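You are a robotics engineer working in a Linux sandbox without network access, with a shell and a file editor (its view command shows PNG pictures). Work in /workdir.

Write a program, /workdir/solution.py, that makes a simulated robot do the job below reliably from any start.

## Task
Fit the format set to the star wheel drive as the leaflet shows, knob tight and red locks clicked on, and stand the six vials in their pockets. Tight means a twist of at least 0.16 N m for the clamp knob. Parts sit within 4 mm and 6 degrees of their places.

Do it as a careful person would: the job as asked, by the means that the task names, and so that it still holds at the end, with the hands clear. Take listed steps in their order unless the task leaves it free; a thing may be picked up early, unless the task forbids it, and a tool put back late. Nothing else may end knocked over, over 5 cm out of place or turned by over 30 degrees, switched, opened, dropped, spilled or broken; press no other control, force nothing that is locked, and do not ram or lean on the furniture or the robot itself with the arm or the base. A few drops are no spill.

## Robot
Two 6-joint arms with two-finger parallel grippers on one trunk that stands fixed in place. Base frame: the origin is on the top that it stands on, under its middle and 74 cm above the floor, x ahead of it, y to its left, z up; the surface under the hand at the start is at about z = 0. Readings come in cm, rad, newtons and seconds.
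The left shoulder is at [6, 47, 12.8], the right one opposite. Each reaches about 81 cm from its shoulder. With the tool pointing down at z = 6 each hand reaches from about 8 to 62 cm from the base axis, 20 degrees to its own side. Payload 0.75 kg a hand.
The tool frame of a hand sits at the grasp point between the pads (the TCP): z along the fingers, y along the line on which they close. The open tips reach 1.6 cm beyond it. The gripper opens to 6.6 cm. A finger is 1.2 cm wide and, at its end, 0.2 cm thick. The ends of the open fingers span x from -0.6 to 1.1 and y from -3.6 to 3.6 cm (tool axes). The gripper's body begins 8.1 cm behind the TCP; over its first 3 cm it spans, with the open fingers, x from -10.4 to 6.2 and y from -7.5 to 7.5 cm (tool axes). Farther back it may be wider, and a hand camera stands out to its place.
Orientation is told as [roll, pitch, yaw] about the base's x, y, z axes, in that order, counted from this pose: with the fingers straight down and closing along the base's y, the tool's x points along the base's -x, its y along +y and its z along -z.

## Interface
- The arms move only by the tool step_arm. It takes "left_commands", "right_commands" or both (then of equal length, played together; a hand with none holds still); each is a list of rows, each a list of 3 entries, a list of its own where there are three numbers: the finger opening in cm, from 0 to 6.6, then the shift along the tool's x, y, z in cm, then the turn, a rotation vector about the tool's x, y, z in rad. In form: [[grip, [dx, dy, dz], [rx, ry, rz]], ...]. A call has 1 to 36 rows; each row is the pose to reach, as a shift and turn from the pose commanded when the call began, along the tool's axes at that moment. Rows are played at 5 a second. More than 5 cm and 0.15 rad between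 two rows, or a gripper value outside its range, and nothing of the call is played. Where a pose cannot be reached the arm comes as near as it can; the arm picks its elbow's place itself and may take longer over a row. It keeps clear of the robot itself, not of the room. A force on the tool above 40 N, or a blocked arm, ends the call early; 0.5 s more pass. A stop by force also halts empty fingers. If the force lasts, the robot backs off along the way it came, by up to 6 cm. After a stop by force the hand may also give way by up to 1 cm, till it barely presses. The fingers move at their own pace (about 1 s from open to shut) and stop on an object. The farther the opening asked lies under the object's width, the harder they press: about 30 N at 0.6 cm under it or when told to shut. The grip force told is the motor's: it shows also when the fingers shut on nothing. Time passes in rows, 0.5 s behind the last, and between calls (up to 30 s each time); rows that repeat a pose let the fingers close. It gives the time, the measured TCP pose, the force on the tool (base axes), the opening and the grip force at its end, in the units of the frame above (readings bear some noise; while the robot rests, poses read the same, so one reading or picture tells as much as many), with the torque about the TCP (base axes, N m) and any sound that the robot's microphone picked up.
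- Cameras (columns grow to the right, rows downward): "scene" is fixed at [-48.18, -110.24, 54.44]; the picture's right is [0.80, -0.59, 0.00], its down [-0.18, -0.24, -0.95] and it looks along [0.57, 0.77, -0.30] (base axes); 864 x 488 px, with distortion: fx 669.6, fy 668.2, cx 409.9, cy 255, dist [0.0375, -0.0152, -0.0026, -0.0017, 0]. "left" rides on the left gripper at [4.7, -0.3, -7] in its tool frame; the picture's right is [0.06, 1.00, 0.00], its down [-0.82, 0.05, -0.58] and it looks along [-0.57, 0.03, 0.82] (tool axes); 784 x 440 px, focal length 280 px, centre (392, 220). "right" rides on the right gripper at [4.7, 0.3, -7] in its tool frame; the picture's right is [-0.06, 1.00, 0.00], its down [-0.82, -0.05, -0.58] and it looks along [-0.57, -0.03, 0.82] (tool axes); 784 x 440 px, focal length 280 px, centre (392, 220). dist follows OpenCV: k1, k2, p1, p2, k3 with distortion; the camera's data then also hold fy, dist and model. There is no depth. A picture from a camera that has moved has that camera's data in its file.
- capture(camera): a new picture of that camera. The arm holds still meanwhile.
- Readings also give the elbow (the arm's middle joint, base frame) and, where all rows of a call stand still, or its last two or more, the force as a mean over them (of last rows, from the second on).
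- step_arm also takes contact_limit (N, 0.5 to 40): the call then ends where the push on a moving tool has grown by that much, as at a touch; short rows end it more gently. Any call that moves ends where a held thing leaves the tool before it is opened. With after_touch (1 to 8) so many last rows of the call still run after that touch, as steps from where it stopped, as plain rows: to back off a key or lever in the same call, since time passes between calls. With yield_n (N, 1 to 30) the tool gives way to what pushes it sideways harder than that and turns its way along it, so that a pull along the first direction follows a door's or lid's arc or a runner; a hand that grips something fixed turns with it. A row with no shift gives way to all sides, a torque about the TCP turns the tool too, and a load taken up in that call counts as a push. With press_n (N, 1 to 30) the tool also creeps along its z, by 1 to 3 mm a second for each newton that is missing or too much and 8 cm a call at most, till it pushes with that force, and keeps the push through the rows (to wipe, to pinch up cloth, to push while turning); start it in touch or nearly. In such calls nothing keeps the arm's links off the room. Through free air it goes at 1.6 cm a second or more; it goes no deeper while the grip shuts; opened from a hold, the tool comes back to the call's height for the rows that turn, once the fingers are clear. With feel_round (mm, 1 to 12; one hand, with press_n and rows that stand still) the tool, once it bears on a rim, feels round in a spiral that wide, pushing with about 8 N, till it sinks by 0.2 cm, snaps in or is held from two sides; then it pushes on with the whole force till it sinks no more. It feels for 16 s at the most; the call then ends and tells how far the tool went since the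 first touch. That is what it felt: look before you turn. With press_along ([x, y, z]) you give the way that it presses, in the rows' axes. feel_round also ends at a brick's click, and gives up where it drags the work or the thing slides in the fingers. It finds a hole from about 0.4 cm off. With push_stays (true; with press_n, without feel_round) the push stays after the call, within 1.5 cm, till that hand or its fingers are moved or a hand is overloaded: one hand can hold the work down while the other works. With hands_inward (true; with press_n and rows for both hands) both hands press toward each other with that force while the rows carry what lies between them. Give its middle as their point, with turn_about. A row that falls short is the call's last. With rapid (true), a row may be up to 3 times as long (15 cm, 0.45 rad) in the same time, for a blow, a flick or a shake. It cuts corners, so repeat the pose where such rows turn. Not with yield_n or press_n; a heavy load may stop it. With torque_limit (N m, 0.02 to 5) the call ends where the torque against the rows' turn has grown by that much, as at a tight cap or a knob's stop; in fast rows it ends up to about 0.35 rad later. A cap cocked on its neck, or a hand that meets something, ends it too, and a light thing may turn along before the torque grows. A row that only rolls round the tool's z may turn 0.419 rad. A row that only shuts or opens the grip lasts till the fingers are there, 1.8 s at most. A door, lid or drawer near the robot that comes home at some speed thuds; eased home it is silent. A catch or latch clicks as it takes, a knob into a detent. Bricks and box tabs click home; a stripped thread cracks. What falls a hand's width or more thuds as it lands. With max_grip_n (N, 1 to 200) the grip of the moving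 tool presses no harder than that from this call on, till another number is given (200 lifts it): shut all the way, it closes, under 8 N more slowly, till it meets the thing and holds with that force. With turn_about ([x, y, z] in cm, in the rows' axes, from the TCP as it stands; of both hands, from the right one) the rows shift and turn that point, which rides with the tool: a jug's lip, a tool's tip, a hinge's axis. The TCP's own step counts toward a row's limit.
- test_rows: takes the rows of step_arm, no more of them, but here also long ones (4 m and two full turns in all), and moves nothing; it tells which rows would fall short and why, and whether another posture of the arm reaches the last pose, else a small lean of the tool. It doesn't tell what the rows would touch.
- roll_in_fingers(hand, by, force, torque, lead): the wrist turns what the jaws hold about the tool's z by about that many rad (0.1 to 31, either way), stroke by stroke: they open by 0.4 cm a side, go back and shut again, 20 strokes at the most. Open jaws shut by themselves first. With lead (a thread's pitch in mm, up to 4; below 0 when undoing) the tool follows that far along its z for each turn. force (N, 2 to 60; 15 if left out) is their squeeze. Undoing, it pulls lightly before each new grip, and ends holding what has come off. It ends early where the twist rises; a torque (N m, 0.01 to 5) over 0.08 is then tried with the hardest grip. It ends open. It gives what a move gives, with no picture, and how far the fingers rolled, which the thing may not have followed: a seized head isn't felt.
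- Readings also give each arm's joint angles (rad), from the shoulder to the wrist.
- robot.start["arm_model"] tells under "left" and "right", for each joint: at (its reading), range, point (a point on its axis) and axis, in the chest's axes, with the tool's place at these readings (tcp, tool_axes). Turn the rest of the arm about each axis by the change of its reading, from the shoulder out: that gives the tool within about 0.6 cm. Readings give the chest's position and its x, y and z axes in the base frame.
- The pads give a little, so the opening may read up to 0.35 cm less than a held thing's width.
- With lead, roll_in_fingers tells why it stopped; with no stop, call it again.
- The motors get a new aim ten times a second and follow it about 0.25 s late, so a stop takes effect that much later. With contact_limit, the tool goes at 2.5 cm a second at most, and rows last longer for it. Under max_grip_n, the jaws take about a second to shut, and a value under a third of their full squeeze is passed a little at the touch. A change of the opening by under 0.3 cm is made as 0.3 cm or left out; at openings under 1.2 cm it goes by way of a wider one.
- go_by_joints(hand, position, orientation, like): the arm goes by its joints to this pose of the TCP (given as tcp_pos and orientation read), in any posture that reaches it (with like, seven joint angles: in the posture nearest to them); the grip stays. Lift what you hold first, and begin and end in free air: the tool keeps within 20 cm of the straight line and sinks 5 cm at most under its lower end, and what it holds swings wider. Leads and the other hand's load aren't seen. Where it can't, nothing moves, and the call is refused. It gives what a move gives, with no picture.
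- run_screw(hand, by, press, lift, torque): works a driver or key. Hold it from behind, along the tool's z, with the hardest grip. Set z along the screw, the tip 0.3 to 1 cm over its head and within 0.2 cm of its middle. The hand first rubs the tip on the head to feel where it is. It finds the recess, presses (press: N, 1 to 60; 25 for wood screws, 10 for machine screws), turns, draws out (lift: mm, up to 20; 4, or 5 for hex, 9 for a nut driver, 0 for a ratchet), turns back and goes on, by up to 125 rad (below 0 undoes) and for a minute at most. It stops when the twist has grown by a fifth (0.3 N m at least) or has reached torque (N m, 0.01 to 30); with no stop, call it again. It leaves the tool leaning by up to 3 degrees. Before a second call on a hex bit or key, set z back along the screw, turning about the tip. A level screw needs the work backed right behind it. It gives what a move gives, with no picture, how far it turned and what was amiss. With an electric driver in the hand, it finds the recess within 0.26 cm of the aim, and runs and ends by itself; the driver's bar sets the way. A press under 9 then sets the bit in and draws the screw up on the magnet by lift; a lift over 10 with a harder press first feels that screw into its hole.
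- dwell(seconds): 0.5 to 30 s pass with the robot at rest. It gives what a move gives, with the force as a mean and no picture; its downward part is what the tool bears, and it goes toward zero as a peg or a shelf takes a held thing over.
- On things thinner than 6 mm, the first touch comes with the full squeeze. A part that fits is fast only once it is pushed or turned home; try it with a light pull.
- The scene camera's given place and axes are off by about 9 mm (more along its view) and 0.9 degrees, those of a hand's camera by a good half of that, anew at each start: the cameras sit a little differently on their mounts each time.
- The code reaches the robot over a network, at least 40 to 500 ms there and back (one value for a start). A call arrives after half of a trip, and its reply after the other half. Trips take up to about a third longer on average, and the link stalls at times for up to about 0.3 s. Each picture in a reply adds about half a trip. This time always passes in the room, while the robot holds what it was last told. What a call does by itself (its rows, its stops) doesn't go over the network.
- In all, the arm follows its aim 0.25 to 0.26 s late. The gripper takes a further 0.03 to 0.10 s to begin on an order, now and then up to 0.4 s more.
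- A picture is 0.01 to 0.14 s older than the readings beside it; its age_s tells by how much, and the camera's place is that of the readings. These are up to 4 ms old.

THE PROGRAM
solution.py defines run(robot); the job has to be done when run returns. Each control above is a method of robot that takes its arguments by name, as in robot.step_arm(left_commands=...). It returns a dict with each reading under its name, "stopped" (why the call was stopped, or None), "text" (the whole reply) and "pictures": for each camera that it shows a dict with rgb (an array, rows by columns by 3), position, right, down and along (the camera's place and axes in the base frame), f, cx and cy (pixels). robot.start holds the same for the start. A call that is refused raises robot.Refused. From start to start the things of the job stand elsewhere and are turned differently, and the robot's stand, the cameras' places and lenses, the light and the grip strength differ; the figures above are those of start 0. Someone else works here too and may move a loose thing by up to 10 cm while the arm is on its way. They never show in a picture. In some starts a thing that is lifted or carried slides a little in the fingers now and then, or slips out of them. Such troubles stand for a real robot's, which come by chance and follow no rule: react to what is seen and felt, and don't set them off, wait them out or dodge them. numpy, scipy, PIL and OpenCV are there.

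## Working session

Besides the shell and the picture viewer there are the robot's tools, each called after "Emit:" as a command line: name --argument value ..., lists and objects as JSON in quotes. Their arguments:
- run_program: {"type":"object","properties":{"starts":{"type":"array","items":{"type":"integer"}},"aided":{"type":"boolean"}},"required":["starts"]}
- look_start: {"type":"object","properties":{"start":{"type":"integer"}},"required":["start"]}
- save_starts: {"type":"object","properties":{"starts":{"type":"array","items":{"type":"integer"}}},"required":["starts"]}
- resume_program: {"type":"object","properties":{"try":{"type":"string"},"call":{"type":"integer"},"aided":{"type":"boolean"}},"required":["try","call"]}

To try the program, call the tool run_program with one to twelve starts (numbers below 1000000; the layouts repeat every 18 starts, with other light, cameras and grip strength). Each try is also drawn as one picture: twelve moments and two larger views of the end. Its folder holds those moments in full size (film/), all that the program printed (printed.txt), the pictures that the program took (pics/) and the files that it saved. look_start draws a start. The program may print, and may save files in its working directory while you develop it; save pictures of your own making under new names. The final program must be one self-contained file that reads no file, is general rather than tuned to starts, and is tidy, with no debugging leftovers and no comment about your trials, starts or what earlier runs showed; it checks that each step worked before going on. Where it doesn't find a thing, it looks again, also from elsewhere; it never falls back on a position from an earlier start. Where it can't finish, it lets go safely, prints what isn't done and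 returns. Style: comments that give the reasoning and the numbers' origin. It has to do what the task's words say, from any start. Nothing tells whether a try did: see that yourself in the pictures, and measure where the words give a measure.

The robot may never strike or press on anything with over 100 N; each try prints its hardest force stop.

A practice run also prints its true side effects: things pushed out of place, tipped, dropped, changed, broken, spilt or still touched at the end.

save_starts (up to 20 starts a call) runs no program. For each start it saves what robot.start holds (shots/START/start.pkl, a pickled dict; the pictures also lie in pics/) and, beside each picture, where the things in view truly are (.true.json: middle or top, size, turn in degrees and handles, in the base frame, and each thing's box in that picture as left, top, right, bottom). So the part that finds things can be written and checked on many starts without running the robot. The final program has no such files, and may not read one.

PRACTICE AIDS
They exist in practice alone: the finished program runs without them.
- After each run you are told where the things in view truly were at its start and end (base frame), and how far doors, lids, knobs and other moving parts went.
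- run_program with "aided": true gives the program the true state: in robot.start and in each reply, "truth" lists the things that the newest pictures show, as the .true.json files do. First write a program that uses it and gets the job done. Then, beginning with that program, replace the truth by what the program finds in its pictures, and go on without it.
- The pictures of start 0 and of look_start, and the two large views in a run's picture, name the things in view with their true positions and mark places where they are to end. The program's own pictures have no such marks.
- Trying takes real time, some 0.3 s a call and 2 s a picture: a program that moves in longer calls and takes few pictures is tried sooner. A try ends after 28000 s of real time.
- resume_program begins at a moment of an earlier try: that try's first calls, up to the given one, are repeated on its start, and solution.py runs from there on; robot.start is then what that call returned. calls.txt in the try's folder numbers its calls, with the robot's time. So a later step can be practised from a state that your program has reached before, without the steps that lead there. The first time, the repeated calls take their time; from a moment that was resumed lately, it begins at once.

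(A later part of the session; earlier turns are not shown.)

View /workdir/viz/a.png

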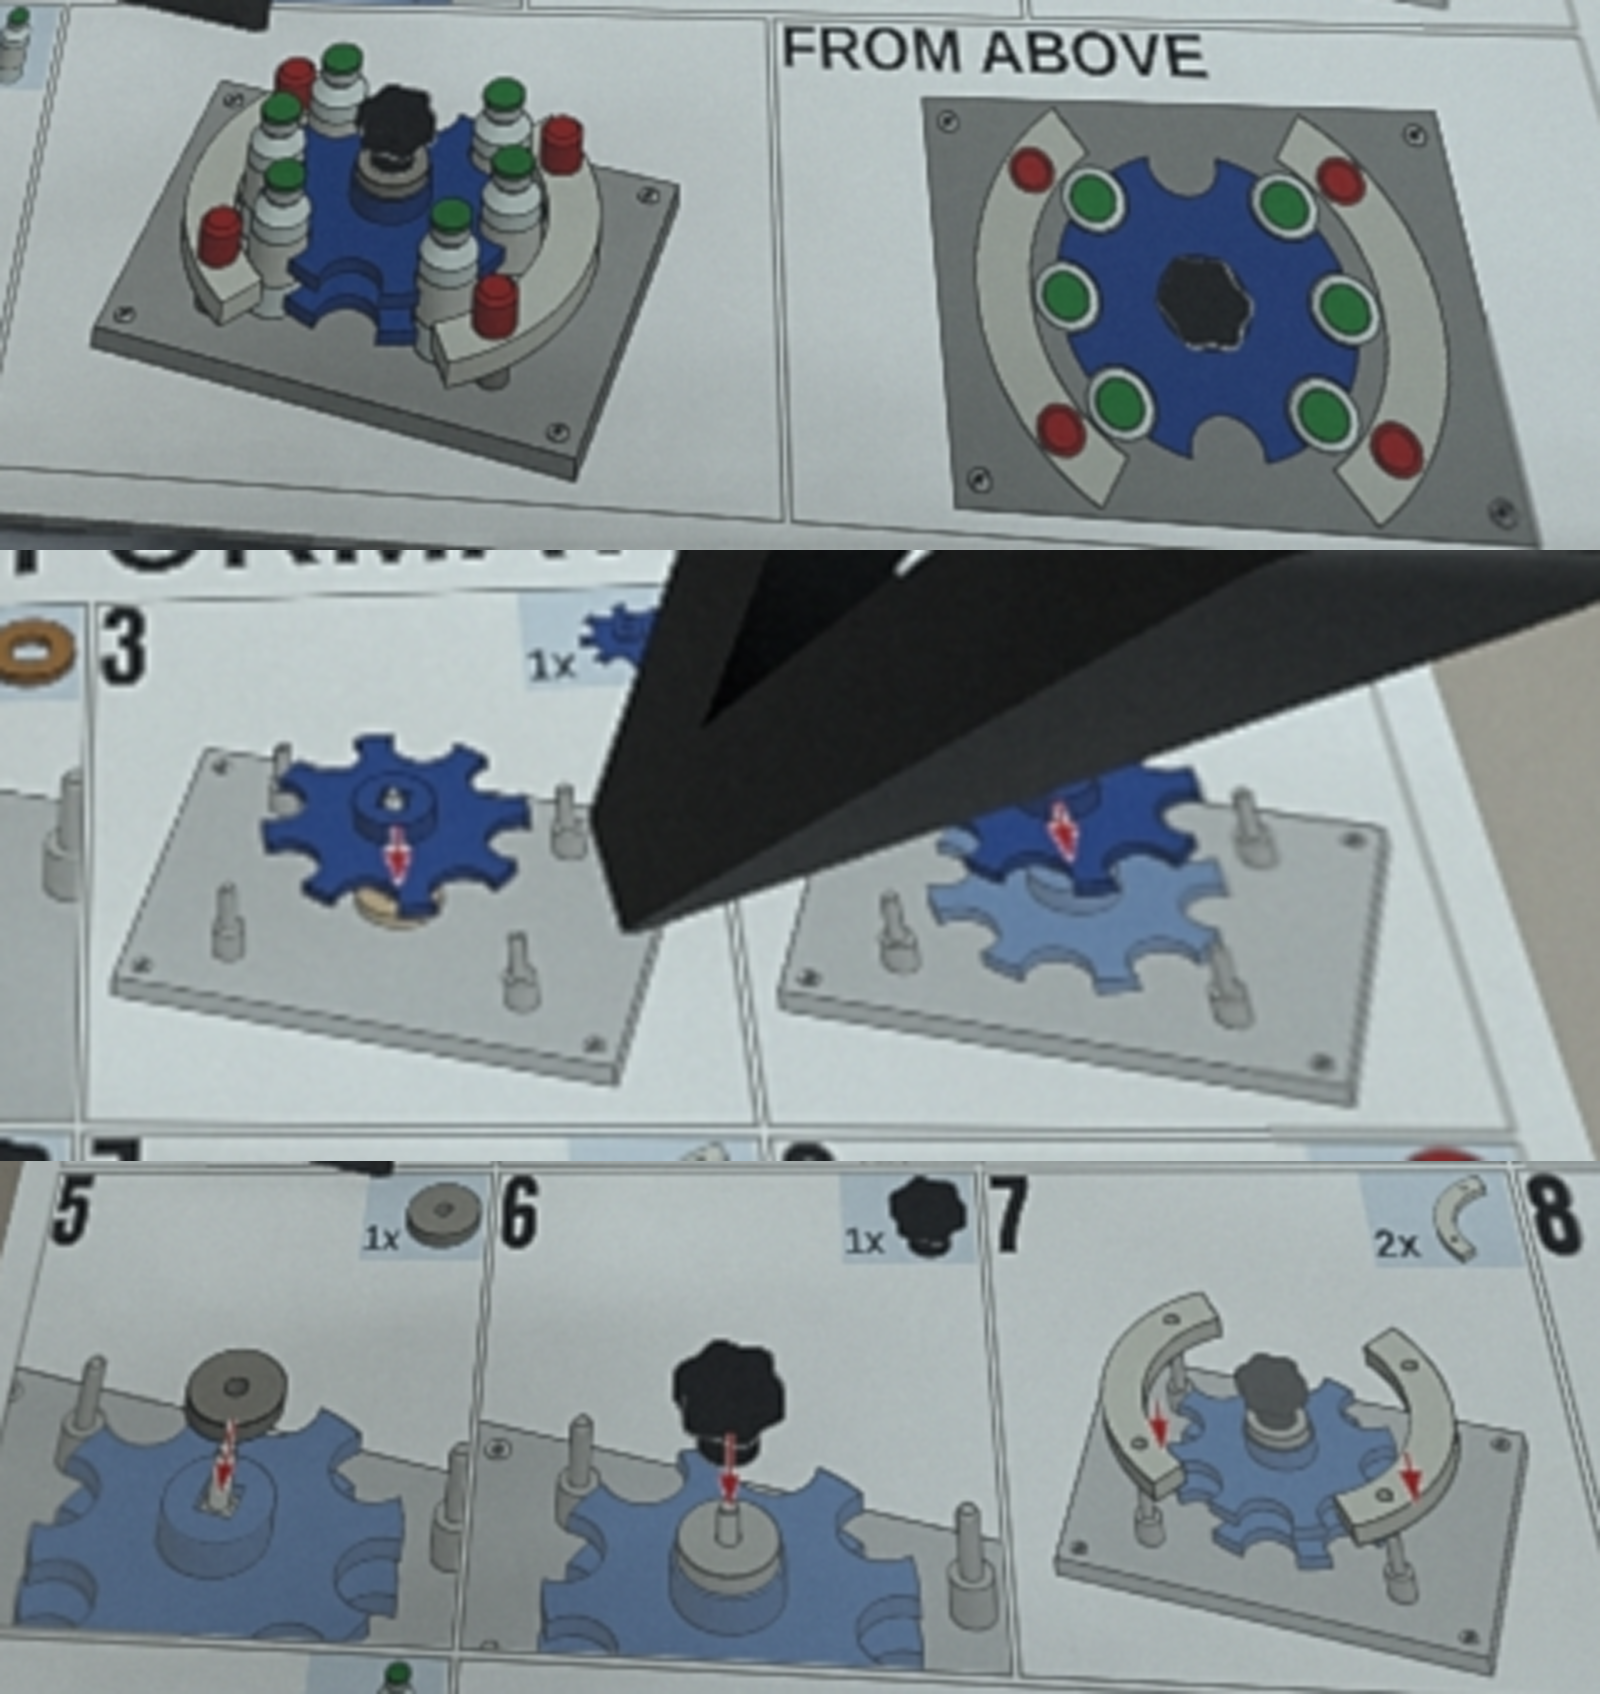

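```bash
mkdir -p /workdir/dev && cd /workdir; cat > dev/probe_base.py <<'E'
import numpy as np, time, cv2, pickle
from scipy.spatial.transform import Rotation as Rot
R0=np.diag([-1.,1,-1])
def pose(r,h):
    return np.array(r[h+'_tcp_pos']), Rot.from_euler('xyz',r[h+'_orientation']).as_matrix()@R0
def ori(yaw,tilt,roll=0):
    return Rot.from_euler('z',yaw).as_matrix()@Rot.from_euler('y',-tilt).as_matrix()@R0@Rot.from_euler('z',roll).as_matrix()
class P:
    def __init__(s,robot):
        s.robot=robot; s.cmd={h:pose(robot.start,h) for h in('left','right')}; s.log=[]; s.grip={'left':6.6,'right':6.6}; s.n=0
        s.rec('start',None,robot.start); s.last=robot.start
    def rec(s,kind,h,r,**k):
        r=dict(r); pics={}
        for c,p in r.get('pictures',{}).items():
            p=dict(p); name=f'im{s.n:03d}_{c}.png'; s.n+=1; cv2.imwrite(name,p.pop('rgb')[:,:,::-1]); p['file']=name; pics[c]=p
        r['pictures']=pics
        s.log.append(dict(kind=kind,hand=h,r=r,cmd=dict(s.cmd),grip=dict(s.grip),**k))
    def save(s): pickle.dump(s.log,open('log.pkl','wb'))
    def move(s,h,p,R,grip=None,step=3,hold=0,**k):
        if grip is not None: s.grip[h]=grip
        p0,Rc=s.cmd[h]; p=np.array(p,float)
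        d=Rc.T@(p-p0); w=Rot.from_matrix(Rc.T@R).as_rotvec()
        n=int(max(np.linalg.norm(d)/step,np.linalg.norm(w)/.12))+1
        rows=[[s.grip[h],list(d*i/n),list(w*i/n)] for i in range(1,n+1)]
        rows+=[rows[-1]]*hold
        r=s.robot.step_arm(**{h+'_commands':rows},**k)
        s.cmd[h]=(p,R); s.rec('move',h,r,n=n,hold=hold); s.last=r
        if r['stopped']: print('STOP',r['stopped'])
        return r
    def dwell(s,t):
        r=s.robot.dwell(seconds=t); s.rec('dwell',None,r); s.last=r; return r
    def cap(s,c,**k):
        r=s.robot.capture(camera=c); s.rec('cap',c,r,**k); return r
E
cat dev/probe_base.py > solution.py; cat >> solution.py <<'E'
def run(robot):
    p=P(robot); rng=np.random.default_rng(1)
    C=np.array([30.,-1.5,1.2])
    for h,sg in(('right',-1),('left',1)):
        o='left' if h=='right' else 'right'
        p.move(o,[25,-sg*35,28],ori(0,0))
        az=-sg*1.1
        for i in range(30):
            yaw=az*rng.uniform(0,1.3); tilt=rng.uniform(-0.15,0.5); d=rng.uniform(17,28)
            R=ori(yaw,tilt,rng.uniform(-.2,.2))
            look=R@np.array([-np.sin(.3),0,np.cos(.3)])
            cam=C+rng.uniform(-2,2,3)*[1,1,0]-look*(d+7)
            t=cam-R@np.array([4.7,0,-7])
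            w=t-20*R[:,2]-np.array([6,sg*47,12.8])
            if np.linalg.norm(w)>58.5: continue
            p.move(h,t,R); p.dwell(0.5); p.cap(h)
        for base,R in(([30,sg*1.5,14],ori(az,0.0)),([32,sg*30,14],ori(az*.5,0.2))):
            p.move(h,base,R); t=np.array(base,float); Rc=R
            for i in range(40):
                m=rng.choice([.1,.3,1.])
                t=t+rng.normal(0,m,3)+(base-t)*.15
                Rc=Rot.from_rotvec(rng.normal(0,m*.03,3)+.15*Rot.from_matrix(R@Rc.T).as_rotvec()).as_matrix()@Rc
                p.move(h,t,Rc)
                if i%8==0: p.dwell(1);p.dwell(3)
        p.move(h,[25,sg*35,28],ori(0,0))
    for g in(5,4,3,2,1,0):
        for h in('left','right'):
            p.move(h,*p.cmd[h],grip=g,hold=3); p.cap(h)
    p.save()
E
```

```text
(no output)
```

Emit:
run_program --starts '[0]' --aided true

```text
start 0: the program ran to its end; ended at 471 s after 361 calls; force stops 0; side effects: none; picture: runs/004_start0/film.png
truly, at the start (base frame, cm): bronze thrust ring middle [45.5, 37.9, 1.6], turned 157.0 degrees; thick steel washer middle [40.2, 45.6, 0.4], turned -43.0 degrees; star wheel middle [19.3, 20.4, 1.1], turned -88.0 degrees; star wheel middle [37.2, 18.5, 1.1], turned -110.0 degrees; curved guide middle [28.5, -22.4, 0.7], turned -82.0 degrees; curved guide middle [27.1, -30.7, 0.7], turned -88.0 degrees; test vial middle [38.6, -40.2, 3.9], turned -78.0 degrees; test vial middle [19.0, -44.8, 3.9], turned 137.0 degrees; test vial middle [41.7, -25.8, 3.9], turned 155.0 degrees; test vial middle [56.4, -30.0, 3.9], turned -14.0 degrees; test vial middle [19.9, -38.6, 3.9], turned -81.0 degrees; test vial middle [40.0, -53.4, 3.9], turned 11.0 degrees; clamp knob middle [20.1, 39.6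, 1.6], turned 163.0 degrees; quick lock middle [11.4, -2.1, 1.1], turned 18.0 degrees; quick lock middle [10.8, -19.1, 1.1], turned -117.0 degrees; quick lock middle [13.6, 3.6, 1.1], turned 64.0 degrees
truly, at the end (base frame, cm): bronze thrust ring middle [45.5, 37.9, 1.6], turned 157.0 degrees; thick steel washer middle [40.2, 45.6, 0.4], turned -43.0 degrees; star wheel middle [19.3, 20.4, 1.1], turned -88.0 degrees; star wheel middle [37.2, 18.5, 1.1], turned -110.0 degrees; curved guide middle [28.5, -22.4, 0.7], turned -82.0 degrees; curved guide middle [27.1, -30.7, 0.7], turned -88.0 degrees; test vial middle [38.6, -40.2, 3.9], turned -78.0 degrees; test vial middle [19.0, -44.8, 3.9], turned 137.0 degrees; test vial middle [41.7, -25.8, 3.9], turned 155.0 degrees; test vial middle [56.4, -30.0, 3.9], turned -14.0 degrees; test vial middle [19.9, -38.6, 3.9], turned -81.0 degrees; test vial middle [40.0, -53.4, 3.9], turned 11.0 degrees; clamp knob middle [20.1, 39.6, 1.6], turned 163.0 degrees; quick lock middle [11.4, -2.1, 1.1], turned 18.0 degrees; quick lock middle [10.8, -19.1, 1.1], turned -117.0 degrees; quick lock middle [13.6, 3.6, 1.1], turned 64.0 degrees
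```

```bash
cd /workdir; ls runs/004_start0 | head -8; cat > dev/kin.py <<'E'
import numpy as np, pickle
from scipy.spatial.transform import Rotation as Rot
R0=np.diag([-1.,1,-1])
IDX=[0,1,3,4,5,6]
def pose(r,h):
    T=np.eye(4);T[:3,3]=r[h+'_tcp_pos'];T[:3,:3]=Rot.from_euler('xyz',r[h+'_orientation']).as_matrix()@R0; return T
def mk(p,R):
    T=np.eye(4);T[:3,3]=p;T[:3,:3]=R;return T
class Kin:
    def __init__(s,start,h):
        m=start['arm_model'][h]
        s.at=np.array(m['at'])[IDX]; s.pt=np.array(m['point'])[IDX]+start['chest position']; ax=np.array(m['axis'])[IDX]; s.ax=ax/np.linalg.norm(ax,axis=1)[:,None]
        s.M=mk(np.array(m['tcp'])+start['chest position'],Rot.from_matrix(np.array(m['tool_axes']).T).as_matrix())
    def fk(s,q,jac=False):
        T=np.eye(4); A=[];P=[]
        for i in range(6):
            A.append(T[:3,:3]@s.ax[i]);P.append(T[:3,:3]@s.pt[i]+T[:3,3])
            R=Rot.from_rotvec(s.ax[i]*(q[i]-s.at[i])).as_matrix(); T=T@mk(s.pt[i]-R@s.pt[i],R)
        T=T@s.M
        if jac:
            A=np.array(A);P=np.array(P); return T,np.vstack([np.cross(A,T[:3,3]-P).T,A.T]),A,P
        return T
    def ik(s,T,q):
        q=np.array(q,float)
        for i in range(20):
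            F,J,_,_=s.fk(q,True); e=np.r_[T[:3,3]-F[:3,3],Rot.from_matrix(T[:3,:3]@F[:3,:3].T).as_rotvec()]
            q+=np.linalg.solve(J,e)
            if np.abs(e).max()<1e-7:break
        return q
E
cat > dev/an1.py <<'E'
from kin import *
import matplotlib; matplotlib.use('Agg'); import matplotlib.pyplot as plt
np.set_printoptions(precision=3,suppress=True,linewidth=160)
L=pickle.load(open('../runs/004_start0/log.pkl','rb'))
fig,ax=plt.subplots(4,6,figsize=(20,12))
for hi,h in enumerate(('right','left')):
    K=Kin(L[0]['r'],h); E=[];D=[];prev=None
    for e in L:
        r=e['r']
        if h+'_tcp_pos' not in r: continue
        q=np.array(r[h+'_joint angles'])[IDX]; T=pose(r,h); F=K.fk(q); E.append(np.r_[F[:3,3]-T[:3,3],Rot.from_matrix(T[:3,:3]@F[:3,:3].T).as_rotvec()])
        q=K.ik(T,q); qc=K.ik(mk(*e['cmd'][h]),q); J=K.fk(q,True)[1]
        tau=J.T@np.r_[np.array(r[h+'_ft_force'])/100,r[h+'_ft_torque']]
        if e['kind']=='move' and e['hand']==h: D.append(np.r_[qc-q,q-prev,tau])
        prev=q
    E=np.array(E);print(h,'fk err',E.mean(0),E.std(0))
    D=np.array(D)
    for j in range(6):
        ax[hi*2,j].plot(np.clip(D[:,6+j],-.05,.05),D[:,j],'.'); ax[hi*2,j].grid()
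        ax[hi*2+1,j].plot(D[:,j],D[:,12+j],'.'); ax[hi*2+1,j].grid()
plt.tight_layout();plt.savefig('../viz/a.png',dpi=80)
E
cd dev; python3 an1.py
```

```text
calls.txt
film
film.png
im000_scene.png
im001_right.png
im002_left.png
im003_right.png
im004_right.pngTraceback (most recent call last):
  File "/workdir/dev/an1.py", line 2, in <module>
    import matplotlib; matplotlib.use('Agg'); import matplotlib.pyplot as plt
    ^^^^^^^^^^^^^^^^^
ModuleNotFoundError: No module named 'matplotlib'
```

```bash
cd /workdir/dev; pip list 2>/dev/null | head -40; cat > plot.py <<'E'
import numpy as np, cv2
def panel(series,w=330,h=240,title=''):
    im=np.full((h,w,3),255,np.uint8)
    xs=np.concatenate([np.asarray(s[0],float) for s in series]);ys=np.concatenate([np.asarray(s[1],float) for s in series])
    x0,x1,y0,y1=xs.min(),xs.max()+1e-9,ys.min(),ys.max()+1e-9
    X=lambda x:int(10+(x-x0)/(x1-x0)*(w-20));Y=lambda y:int(h-15-(y-y0)/(y1-y0)*(h-35))
    if x0<0<x1: cv2.line(im,(X(0),0),(X(0),h),(200,200,200))
    if y0<0<y1: cv2.line(im,(0,Y(0)),(w,Y(0)),(200,200,200))
    cols=[(200,0,0),(0,0,220),(0,150,0),(0,140,255),(160,0,160),(0,0,0)]
    for k,s in enumerate(series):
        for x,y in zip(s[0],s[1]): cv2.circle(im,(X(x),Y(y)),2,cols[k%6],-1)
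    cv2.putText(im,f'{title} y[{y0:.3g},{y1:.3g}]',(2,12),0,.42,(0,0,0),1,cv2.LINE_AA);cv2.putText(im,f'x[{x0:.3g},{x1:.3g}]',(2,h-3),0,.42,(0,0,0),1,cv2.LINE_AA)
    cv2.rectangle(im,(0,0),(w-1,h-1),(0,0,0));return im
def grid(ims,n,path=None):
    ims=list(ims)
    while len(ims)%n: ims.append(np.zeros_like(ims[0]))
    m=np.vstack([np.hstack(ims[i:i+n]) for i in range(0,len(ims),n)])
    if path: cv2.imwrite(path,m)
    return m
E
python3 - <<'E'
s=open('an1.py').read()
s=s.replace("import matplotlib; matplotlib.use('Agg'); import matplotlib.pyplot as plt","from plot import *").replace("fig,ax=plt.subplots(4,6,figsize=(20,12))","ims=[]")
s=s[:s.index("    for j in range(6):")]+"""    ims+=[panel([(np.clip(D[:,6+j],-.05,.05),D[:,j])],title=f'{h}{j} lag/dq',w=280,h=200) for j in range(6)]
    ims+=[panel([(D[:,j],D[:,12+j])],title=f'{h}{j} tau/lag',w=280,h=200) for j in range(6)]
grid(ims,6,'../viz/a.png')
"""
open('an1.py','w').write(s)
E
python3 an1.py
```

```text
right fk err [ 0.017 -0.024  0.001  0.     0.     0.   ] [0.024 0.025 0.026 0.001 0.001 0.001]
left fk err [-0.012 -0.001  0.004 -0.    -0.     0.   ] [0.028 0.017 0.024 0.001 0.001 0.001]
```

View /workdir/viz/a.png

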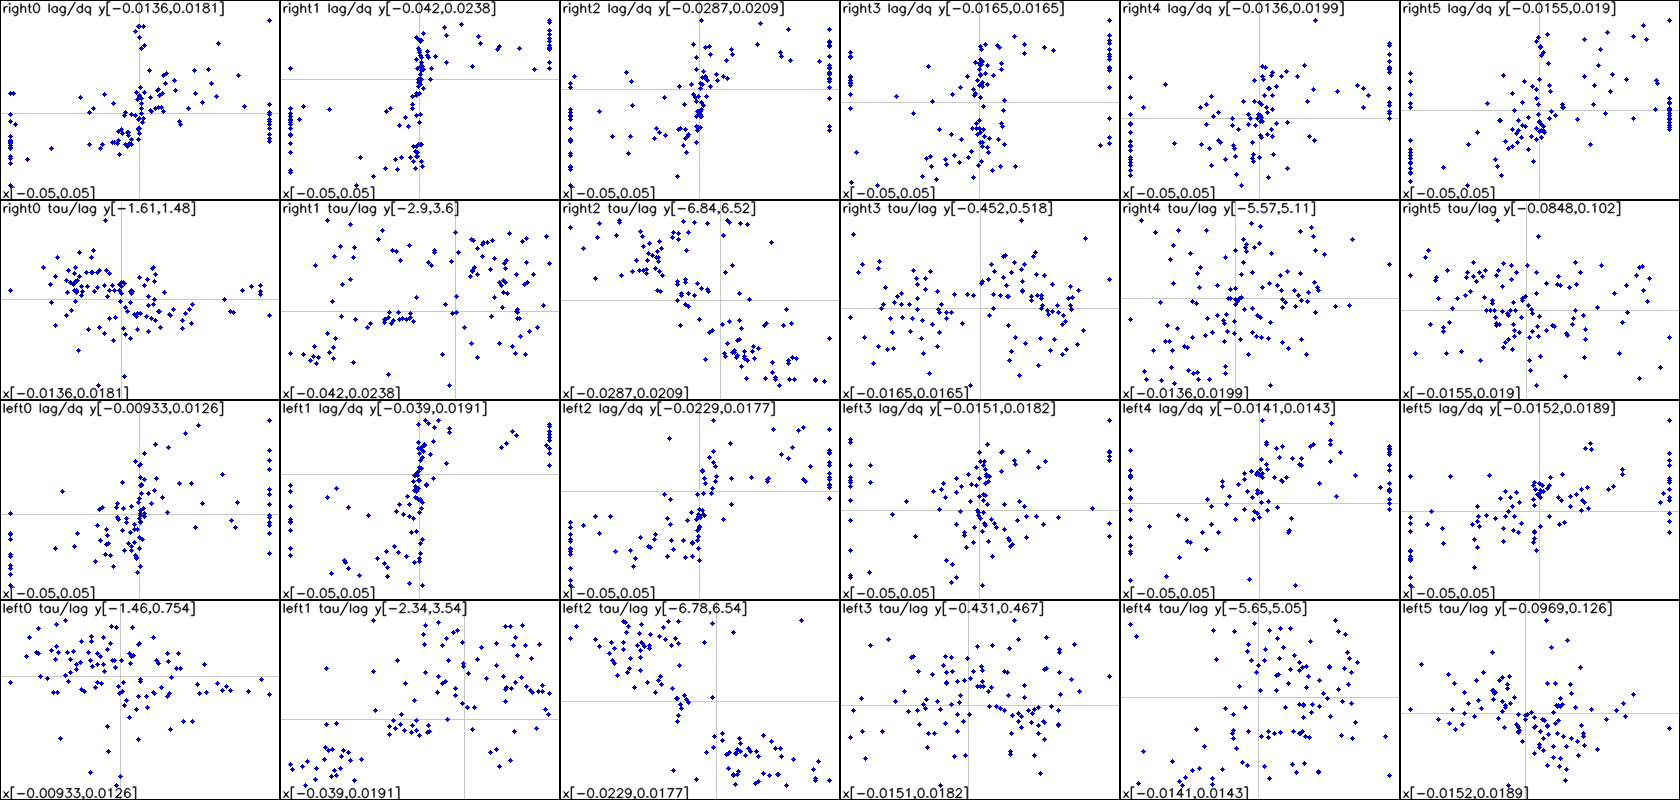

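```bash
cd /workdir/dev; cat > an2.py <<'E'
from kin import *
np.set_printoptions(precision=1,suppress=True,linewidth=200,sign=' ',floatmode='fixed')
L=pickle.load(open('../runs/004_start0/log.pkl','rb'))
h='right';K=Kin(L[0]['r'],h);prev=None;n=0;pc=None
f=lambda a,w=5,p=1:' '.join(f'{x:{w}.{p}f}' for x in a)
for e in L:
    r=e['r']
    if h+'_tcp_pos' not in r: continue
    q=np.array(r[h+'_joint angles'])[IDX]; T=pose(r,h)
    q=K.ik(T,q); qc=K.ik(mk(*e['cmd'][h]),q)
    n+=1
    if prev is not None and (40<n<105): print(e['kind'][:2],'dc',f((qc-pc)*1000,4,0),'|dq',f((q-prev)*1000,4,0),'|lag',f((qc-q)*1000,3,0),'|F',f(r[h+'_ft_force'],5,1),f(r[h+'_ft_torque'],5,2))
    prev=q;pc=qc
E
python3 an2.py
```

```text
mo dc -160 -246  392  153 -268 -820 |dq -156 -211  378  150 -259 -811 |lag -10 -26  10  12  -8 -11 |F   7.0  16.6   3.2 -0.35  0.05  0.00
dw dc    0    0   -0    0    0    0 |dq   -5   -2    4    8   -5   -7 |lag  -5 -23   6   5  -3  -4 |F   6.6  15.6   3.4 -0.36  0.09 -0.01
mo dc  293  150 -170 -313  103 1037 |dq  287  115 -156 -313  100 1035 |lag   0  12  -8   4  -0  -2 |F  -1.9 -16.5  -4.7  0.23  0.06  0.10
dw dc    0    0   -0   -0    0    0 |dq    1    2   -3   -3    3    2 |lag  -1   9  -5   7  -3  -4 |F  -2.7 -16.1  -4.8  0.33  0.10  0.11
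mo dc -417 -308  229  420  -44 -1648 |dq -409 -279  236  418  -55 -1640 |lag  -8 -20 -12   9   8 -13 |F  -1.4  -0.2  -7.8  0.18 -0.23 -0.03
dw dc   -0   -0    0   -0    0   -0 |dq   -1   -1   -3    1    4   -3 |lag  -7 -19  -9   8   4 -10 |F  -0.1   1.6  -7.4  0.20 -0.24  0.00
mo dc  583   61   66 -596  -19 1749 |dq  578   30   68 -593  -16 1743 |lag  -3  12 -11   5   1  -4 |F   1.3 -13.1  -4.9  0.26  0.17  0.18
dw dc    0   -0    0   -0   -0    0 |dq    5    3   -3   -7    3    7 |lag  -8   9  -8  12  -2 -11 |F   1.0 -11.0  -3.1  0.29  0.17  0.17
mo dc -216  118    4   65 -192 -200 |dq -216  111    1   65 -187 -199 |lag  -8  16  -5  12  -8 -11 |F  -0.7  -3.9   2.6 -0.27 -0.05 -0.11
dw dc   -0   -0    0    0   -0   -0 |dq   -1    2   -2    2    1   -2 |lag  -7  14  -3  11  -9  -9 |F  -1.9  -4.0   2.5 -0.28 -0.02 -0.15
mo dc -180 -339  198  303  -20 -844 |dq -183 -309  191  305  -36 -847 |lag  -4 -16   5   9   7  -6 |F   5.3  13.0   3.1  0.27 -0.24  0.06
dw dc   -0    0    0   -0   -0    0 |dq   -1   -3    3    3    1   -3 |lag  -3 -13   2   6   6  -3 |F   4.9  12.9   1.2  0.24 -0.18  0.03
mo dc   17  426 -482   22  284  271 |dq   15  389 -456   17  279  267 |lag  -1  24 -24  12  11   1 |F  -5.4 -13.7  -6.3  0.16 -0.18  0.08
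dw dc    0   -0    0    0   -0    0 |dq    0    7  -10    3    6    2 |lag  -2  17 -14   9   5  -2 |F  -6.4 -15.0  -5.4  0.23 -0.22  0.08
mo dc  110 -414  465  -89 -294  -26 |dq  113 -379  444  -89 -280  -15 |lag  -5 -18   7   9  -8 -13 |F   4.8  14.0   4.5 -0.27  0.17 -0.09
dw dc    0   -0   -0    0    0    0 |dq   -0   -1    2    1   -1   -2 |lag  -5 -16   5   8  -8 -11 |F   4.6  12.9   4.2 -0.33  0.07 -0.09
mo dc -199  719 -834  186  485 -534 |dq -198  685 -806  191  467 -536 |lag  -5  18 -23   3  10  -9 |F -11.5 -18.3  -6.7  0.21 -0.17 -0.01
mo dc  -11   -6   13   -3  -14   -9 |dq  -11    3   -6   -2   -4  -11 |lag  -6   9  -4   2   1  -7 |F  -3.4  -5.6   0.8 -0.20  0.27 -0.02
dw dc    0    0   -0   -0    0   -0 |dq   -1    2   -2    0    0   -1 |lag  -5   7  -2   2   0  -7 |F  -4.2  -4.4   1.3 -0.25  0.23 -0.05
dw dc    0   -0    0    0   -0    0 |dq   -1    2   -1    0   -1   -1 |lag  -4   6  -1   2   1  -6 |F  -2.6  -4.2   0.2 -0.19  0.20 -0.05
mo dc    3    0    3   -1   -2    4 |dq   -0    0    0    0   -1   -0 |lag  -1   5   2   1   0  -2 |F   1.3   3.1   4.3 -0.24  0.25  0.00
mo dc   21   20  -25  -19    0   37 |dq   19   20  -28  -18   10   36 |lag   1   5   5   0 -10  -2 |F -10.5 -20.5  -5.9  0.33 -0.04  0.04
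mo dc    6    3    3    3    2   -0 |dq    6    5   -1   -1   -0    1 |lag   1   4  10   4  -8  -3 |F  -7.2 -17.1  -3.9  0.27 -0.07  0.01
mo dc    9    3  -12    4   23   13 |dq    9    0   -3    0   19    9 |lag   0   7   1   8  -4   1 |F  -9.6 -21.9  -6.4  0.31 -0.15  0.01
mo dc   32  -45   81  -39  -65  -20 |dq   30   -7   78  -32  -68  -13 |lag   3 -31   5   1  -1  -6 |F  10.9  23.0   2.8 -0.20  0.18 -0.06
mo dc    1   -1    2    7   -2    8 |dq    4   -1    1    2    0   -1 |lag   1 -31   5   6  -4   3 |F   2.6   4.2  -4.9  0.22 -0.24  0.04
mo dc   -9   -4   -3   -2   10   -5 |dq   -5   -4    1    1    5   -0 |lag  -4 -31   1   3   2  -2 |F   5.5  15.4  -1.6  0.29 -0.10  0.02
mo dc   -6    3   -9    3   11   -3 |dq   -4   -1   -0    0    5   -1 |lag  -6 -27  -8   6   9  -4 |F   4.0  11.0  -3.2  0.30 -0.10 -0.03
dw dc    0   -0    0   -0   -0    0 |dq   -1   -2    1   -0    0   -1 |lag  -5 -25  -9   6   8  -3 |F   4.6  10.6  -3.7  0.28 -0.15 -0.01
dw dc    0    0   -0   -0    0    0 |dq   -1   -1   -2    1    2    1 |lag  -4 -23  -6   5   7  -4 |F   2.6   5.6  -4.8  0.28 -0.13  0.00
mo dc   -4   -2    2    6   -2    2 |dq   -5    1   -2    5    3   -0 |lag  -4 -26  -3   5   1  -3 |F   0.0   2.1  -5.5  0.22 -0.24  0.02
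mo dc   55  119 -184   22   99   56 |dq   52   80 -168   17   91   54 |lag  -0  13 -19  10  10  -1 |F  -9.8 -22.7  -6.6  0.22 -0.22  0.00
mo dc   26  -10  -15  -10   31   13 |dq   24    4   -9   -2   21   14 |lag   2  -0 -26   3  20  -2 |F  -4.4 -12.5  -6.7  0.36 -0.03  0.00
mo dc  -18    1    6   -2   -0   -6 |dq  -10    1   -8   -5   10   -1 |lag  -6   0 -12   5   9  -6 |F  -1.3  -2.4  -1.4  0.16  0.10 -0.04
mo dc  -35   15  -54   13   33  -10 |dq  -34    6  -59    8   40   -9 |lag  -7   9  -7  11   2  -7 |F -10.1 -24.0  -6.9  0.22 -0.16 -0.02
mo dc  -19  -11   28   -2  -23  -13 |dq  -19    0    0    0   -7  -12 |lag  -6  -2  21   8 -14  -8 |F   2.9   7.7   6.4 -0.31  0.05 -0.05
mo dc  -10  -16   15    5   -2  -20 |dq   -8   -0   22    2  -10  -16 |lag  -8 -17  14  11  -6 -12 |F   6.2  16.5   5.9 -0.35  0.04 -0.02
mo dc  -14   -9   27   -0  -19   -2 |dq  -15    0   31    0  -19   -9 |lag  -7 -26  10  11  -6  -5 |F  10.4  22.5   4.7 -0.28  0.13 -0.01
dw dc    0   -0    0   -0   -0    0 |dq   -1   -3    4   -0   -4    0 |lag  -6 -23   5  11  -2  -5 |F   9.2  19.5   4.2 -0.26  0.12 -0.02
dw dc   -0    0   -0    0    0   -0 |dq   -1   -0    0    2    0   -0 |lag  -5 -23   5   9  -2  -5 |F   6.8  15.2   2.2 -0.23  0.10 -0.02
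mo dc   -6  -34   47   -3  -18   -0 |dq   -5  -18   34   -2   -9   -0 |lag  -6 -39  18   8 -11  -4 |F  12.1  25.2   4.2 -0.30  0.13 -0.01
mo dc   -3  -10   24    1  -17   -9 |dq   -3  -13   31    1  -19   -3 |lag  -6 -35  11   8 -10 -11 |F  12.0  25.9   4.8 -0.29  0.22 -0.06
mo dc   -5    4   -5    2    4   -7 |dq   -7   -1    2    5   -4  -15 |lag  -4 -31   4   5  -1  -2 |F   9.5  21.9   2.9 -0.37  0.07 -0.04
mo dc  -17  -11   19    2    1   -7 |dq  -14  -10   13   -0    3   -6 |lag  -6 -32  10   8  -3  -3 |F  12.2  23.7   3.5 -0.08  0.02 -0.03
mo dc    2   -3    6   -0   -8    0 |dq   -1   -3    4    0   -3    1 |lag  -3 -32  13   8  -8  -4 |F   9.7  20.2   2.0 -0.08 -0.06  0.01
mo dc   -8  -21   31   10  -12   -8 |dq   -5  -23   35    7  -15   -4 |lag  -6 -31   9  11  -5  -8 |F  11.5  22.9   4.6 -0.34  0.09 -0.04
mo dc   -7    1   -3    3    7  -19 |dq   -8   -1    2    8    4  -17 |lag  -5 -29   4   7  -2 -10 |F   1.0   3.5  -5.6  0.24 -0.24  0.02
mo dc    3   -1    2   -2   -8    1 |dq   -1   -2    2    1   -2  -10 |lag  -1 -29   4   4  -7   0 |F   4.7   9.9  -1.4 -0.27  0.09 -0.05
dw dc    0    0    0    0   -0    0 |dq   -0   -1    1    0   -1    1 |lag  -1 -27   3   4  -7  -1 |F   6.1  10.1  -1.1 -0.25  0.11 -0.06
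dw dc    0   -0   -0   -0    0   -0 |dq   -1   -1   -2    1    1    1 |lag  -0 -27   5   2  -8  -2 |F   5.5   8.7  -1.3 -0.16  0.05 -0.04
mo dc    1   42  -52    9   17   12 |dq    1   -1  -27    1    1    9 |lag  -1  17 -19  10   8   1 |F -10.5 -20.9  -6.7  0.21 -0.27  0.03
mo dc    1   -0    3   -0   -8   -6 |dq    0   10  -14    3    5    0 |lag   0   7  -2   7  -4  -6 |F -10.0 -20.7  -6.0  0.04 -0.17 -0.01
mo dc   13   41  -42   -7    2  -23 |dq    9   44  -48    2    5  -24 |lag   4   4   4  -1  -7  -5 |F -11.2 -21.2  -6.3  0.33 -0.09 -0.01
mo dc   21    3  -35   -8   29   31 |dq   21   -1  -26  -11   18   21 |lag   4   8  -5   2   3   5 |F -11.0 -22.3  -6.4  0.31 -0.04  0.03
mo dc    5  -10   16    4    2   19 |dq    7    1   -2    0    6   25 |lag   1  -3  13   5  -1  -1 |F   1.5   3.7   2.9  0.23 -0.06 -0.01
mo dc    8   67  -66   33   -8   -2 |dq    8   60  -54   28    3    2 |lag   1   4   2  10 -12  -5 |F -10.8 -22.3  -4.9 -0.20  0.00  0.00
mo dc  -11  -38   83  -11  -58   -8 |dq   -7    1   72   -2  -66   -8 |lag  -3 -35  13   1  -5  -4 |F  11.6  25.1   2.8 -0.20  0.22 -0.04
mo dc   -9   -2    2    2   -7   -6 |dq   -8   -2    2   -0   -2   -8 |lag  -3 -36  13   3  -9  -2 |F   3.6   8.1  -3.6 -0.07  0.03 -0.05
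dw dc    0    0   -0    0    0   -0 |dq   -0   -0   -2   -0    2    0 |lag  -3 -35  15   3 -11  -2 |F   4.9  11.3  -0.6 -0.19  0.12 -0.03
dw dc    0   -0    0    0   -0    0 |dq   -1   -3    2   -0   -2   -0 |lag  -2 -33  13   3  -9  -2 |F   4.2  11.2  -0.9 -0.13  0.11 -0.01
mo dc   -3  -34   30   -8   -8  -33 |dq   -1  -25   23   -7   -9  -28 |lag  -5 -42  20   3  -8  -7 |F  12.4  25.3   2.7 -0.11  0.18 -0.04
mo dc   -4   -3   -5    2   14    1 |dq   -4   -9    4    1    2   -4 |lag  -4 -36  10   4   5  -1 |F  11.3  23.6   1.4  0.34 -0.09 -0.05
mo dc    7  -55   73  -32  -32   46 |dq   -0  -55   69  -26  -22   44 |lag   4 -36  14  -2  -5   0 |F  12.6  22.6   3.9 -0.23  0.25  0.05
mo dc    1    4  -21    9   15    4 |dq    4    1   -8    3   10    4 |lag   0 -32   1   4  -1  -0 |F  -0.6  -1.8  -7.6  0.29 -0.22 -0.01
```

```bash
cd /workdir/dev; python3 - <<'E'
import pickle,cv2
from plot import grid
L=pickle.load(open('../runs/004_start0/log.pkl','rb'))
fs=[e['r']['pictures'][e['hand']]['file'] for e in L if e['kind']=='cap']
print(fs)
ims=[cv2.imread('../runs/004_start0/'+f) for f in (fs[0],fs[3],fs[30],fs[33],fs[-6],fs[-1])]
grid(ims,2,'../viz/a.png')
E
```

```text
['im003_right.png', 'im004_right.png', 'im005_right.png', 'im006_right.png', 'im007_right.png', 'im008_right.png', 'im009_right.png', 'im010_right.png', 'im011_right.png', 'im012_right.png', 'im013_right.png', 'im014_right.png', 'im015_right.png', 'im016_right.png', 'im017_right.png', 'im018_right.png', 'im019_right.png', 'im020_right.png', 'im021_right.png', 'im022_right.png', 'im023_right.png', 'im024_right.png', 'im025_right.png', 'im026_right.png', 'im027_right.png', 'im028_right.png', 'im029_right.png', 'im030_left.png', 'im031_left.png', 'im032_left.png', 'im033_left.png', 'im034_left.png', 'im035_left.png',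 'im036_left.png', 'im037_left.png', 'im038_left.png', 'im039_left.png', 'im040_left.png', 'im041_left.png', 'im042_left.png', 'im043_left.png', 'im044_left.png', 'im045_left.png', 'im046_left.png', 'im047_right.png', 'im048_left.png', 'im049_right.png', 'im050_left.png', 'im051_right.png', 'im052_left.png', 'im053_right.png', 'im054_left.png', 'im055_right.png', 'im056_left.png', 'im057_right.png']
```

View /workdir/viz/a.png

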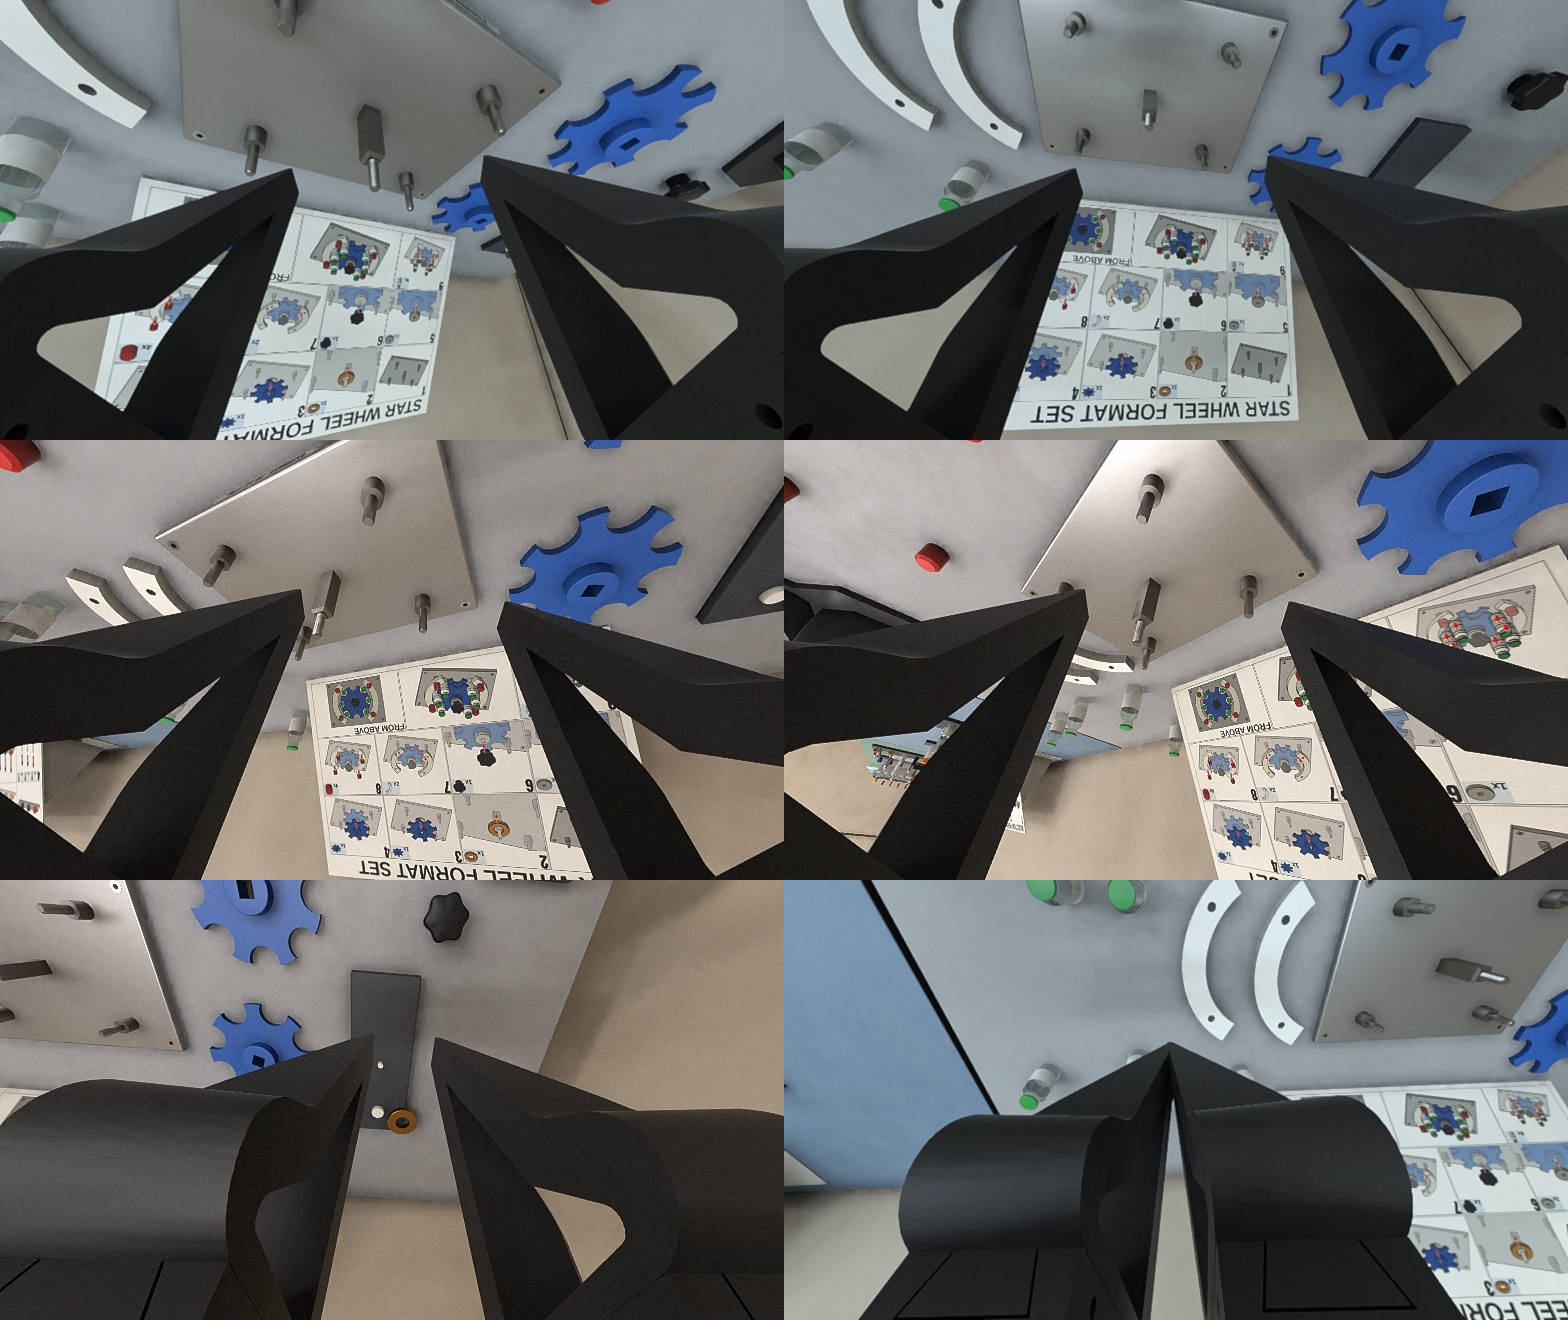

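```bash
cd /workdir/dev; cat > util.py <<'E'
import pickle,cv2,numpy as np
from kin import *
from plot import *
np.set_printoptions(precision=3,suppress=True,linewidth=170)
def load(run):
    import glob
    d=glob.glob(f'/workdir/runs/{run:03d}_*')[0]
    L=pickle.load(open(d+'/log.pkl','rb')); V=[];last=None
    for e in L:
        if 'left_tcp_pos' in e['r']: last=e['r']
        for c,p in e['r'].get('pictures',{}).items():
            if c=='scene': continue
            T=mk(p['position'],Rot.from_matrix(np.array([p['right'],p['down'],p['along']]).T).as_matrix())
            V.append(dict(hand=c,T=T,f=p['f'],img=cv2.imread(d+'/'+p['file']),r=last,name=p['file'],e=e))
    return L,V
def proj(T,P,f=280.2):
    Q=(np.asarray(P,float)-T[:3,3])@T[:3,:3]; return Q[...,:2]/Q[...,2:]*f+[392,220]
def back(T,uv,z,f=280.2):
    uv=np.asarray(uv,float); d=np.concatenate([(uv-[392,220])/f,np.ones(uv.shape[:-1]+(1,))],-1)@T[:3,:3].T
    return T[:3,3]+d*((z-T[2,3])/d[...,2:])
def ortho(v,x0,x1,y0,y1,z,s=20,T=None):
    X,Y=np.meshgrid(np.arange(x1,x0,-1/s),np.arange(y1,y0,-1/s),indexing='ij')
    uv=proj(v['T'] if T is None else T,np.stack([X,Y,X*0+z],-1)).astype(np.float32)
    return cv2.remap(v['img'],uv[...,0],uv[...,1],cv2.INTER_CUBIC)
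E
python3 - <<'E'
from util import *
L,V=load(4)
for v in V[:2]+V[30:31]:
    T=pose(v['r'],v['hand']); print(v['hand'],np.linalg.inv(T)@v['T'])
ims=[ortho(V[i],15,45,-18,14,1.2,16) for i in (5,6,8,12,30,36)]
grid(ims,3,'../viz/a.png')
E
```

```text
right [[-0.061 -0.818 -0.573  4.618]
 [ 0.998 -0.05  -0.035  0.249]
 [-0.    -0.574  0.819 -6.991]
 [ 0.     0.     0.     1.   ]]
left [[ 0.059 -0.817 -0.574  4.713]
 [ 0.998  0.047  0.036 -0.42 ]
 [-0.002 -0.575  0.818 -6.972]
 [ 0.     0.     0.     1.   ]]
left [[ 0.06  -0.818 -0.573  4.679]
 [ 0.998  0.049  0.034 -0.398]
 [ 0.    -0.574  0.819 -6.931]
 [ 0.     0.     0.     1.   ]]
```

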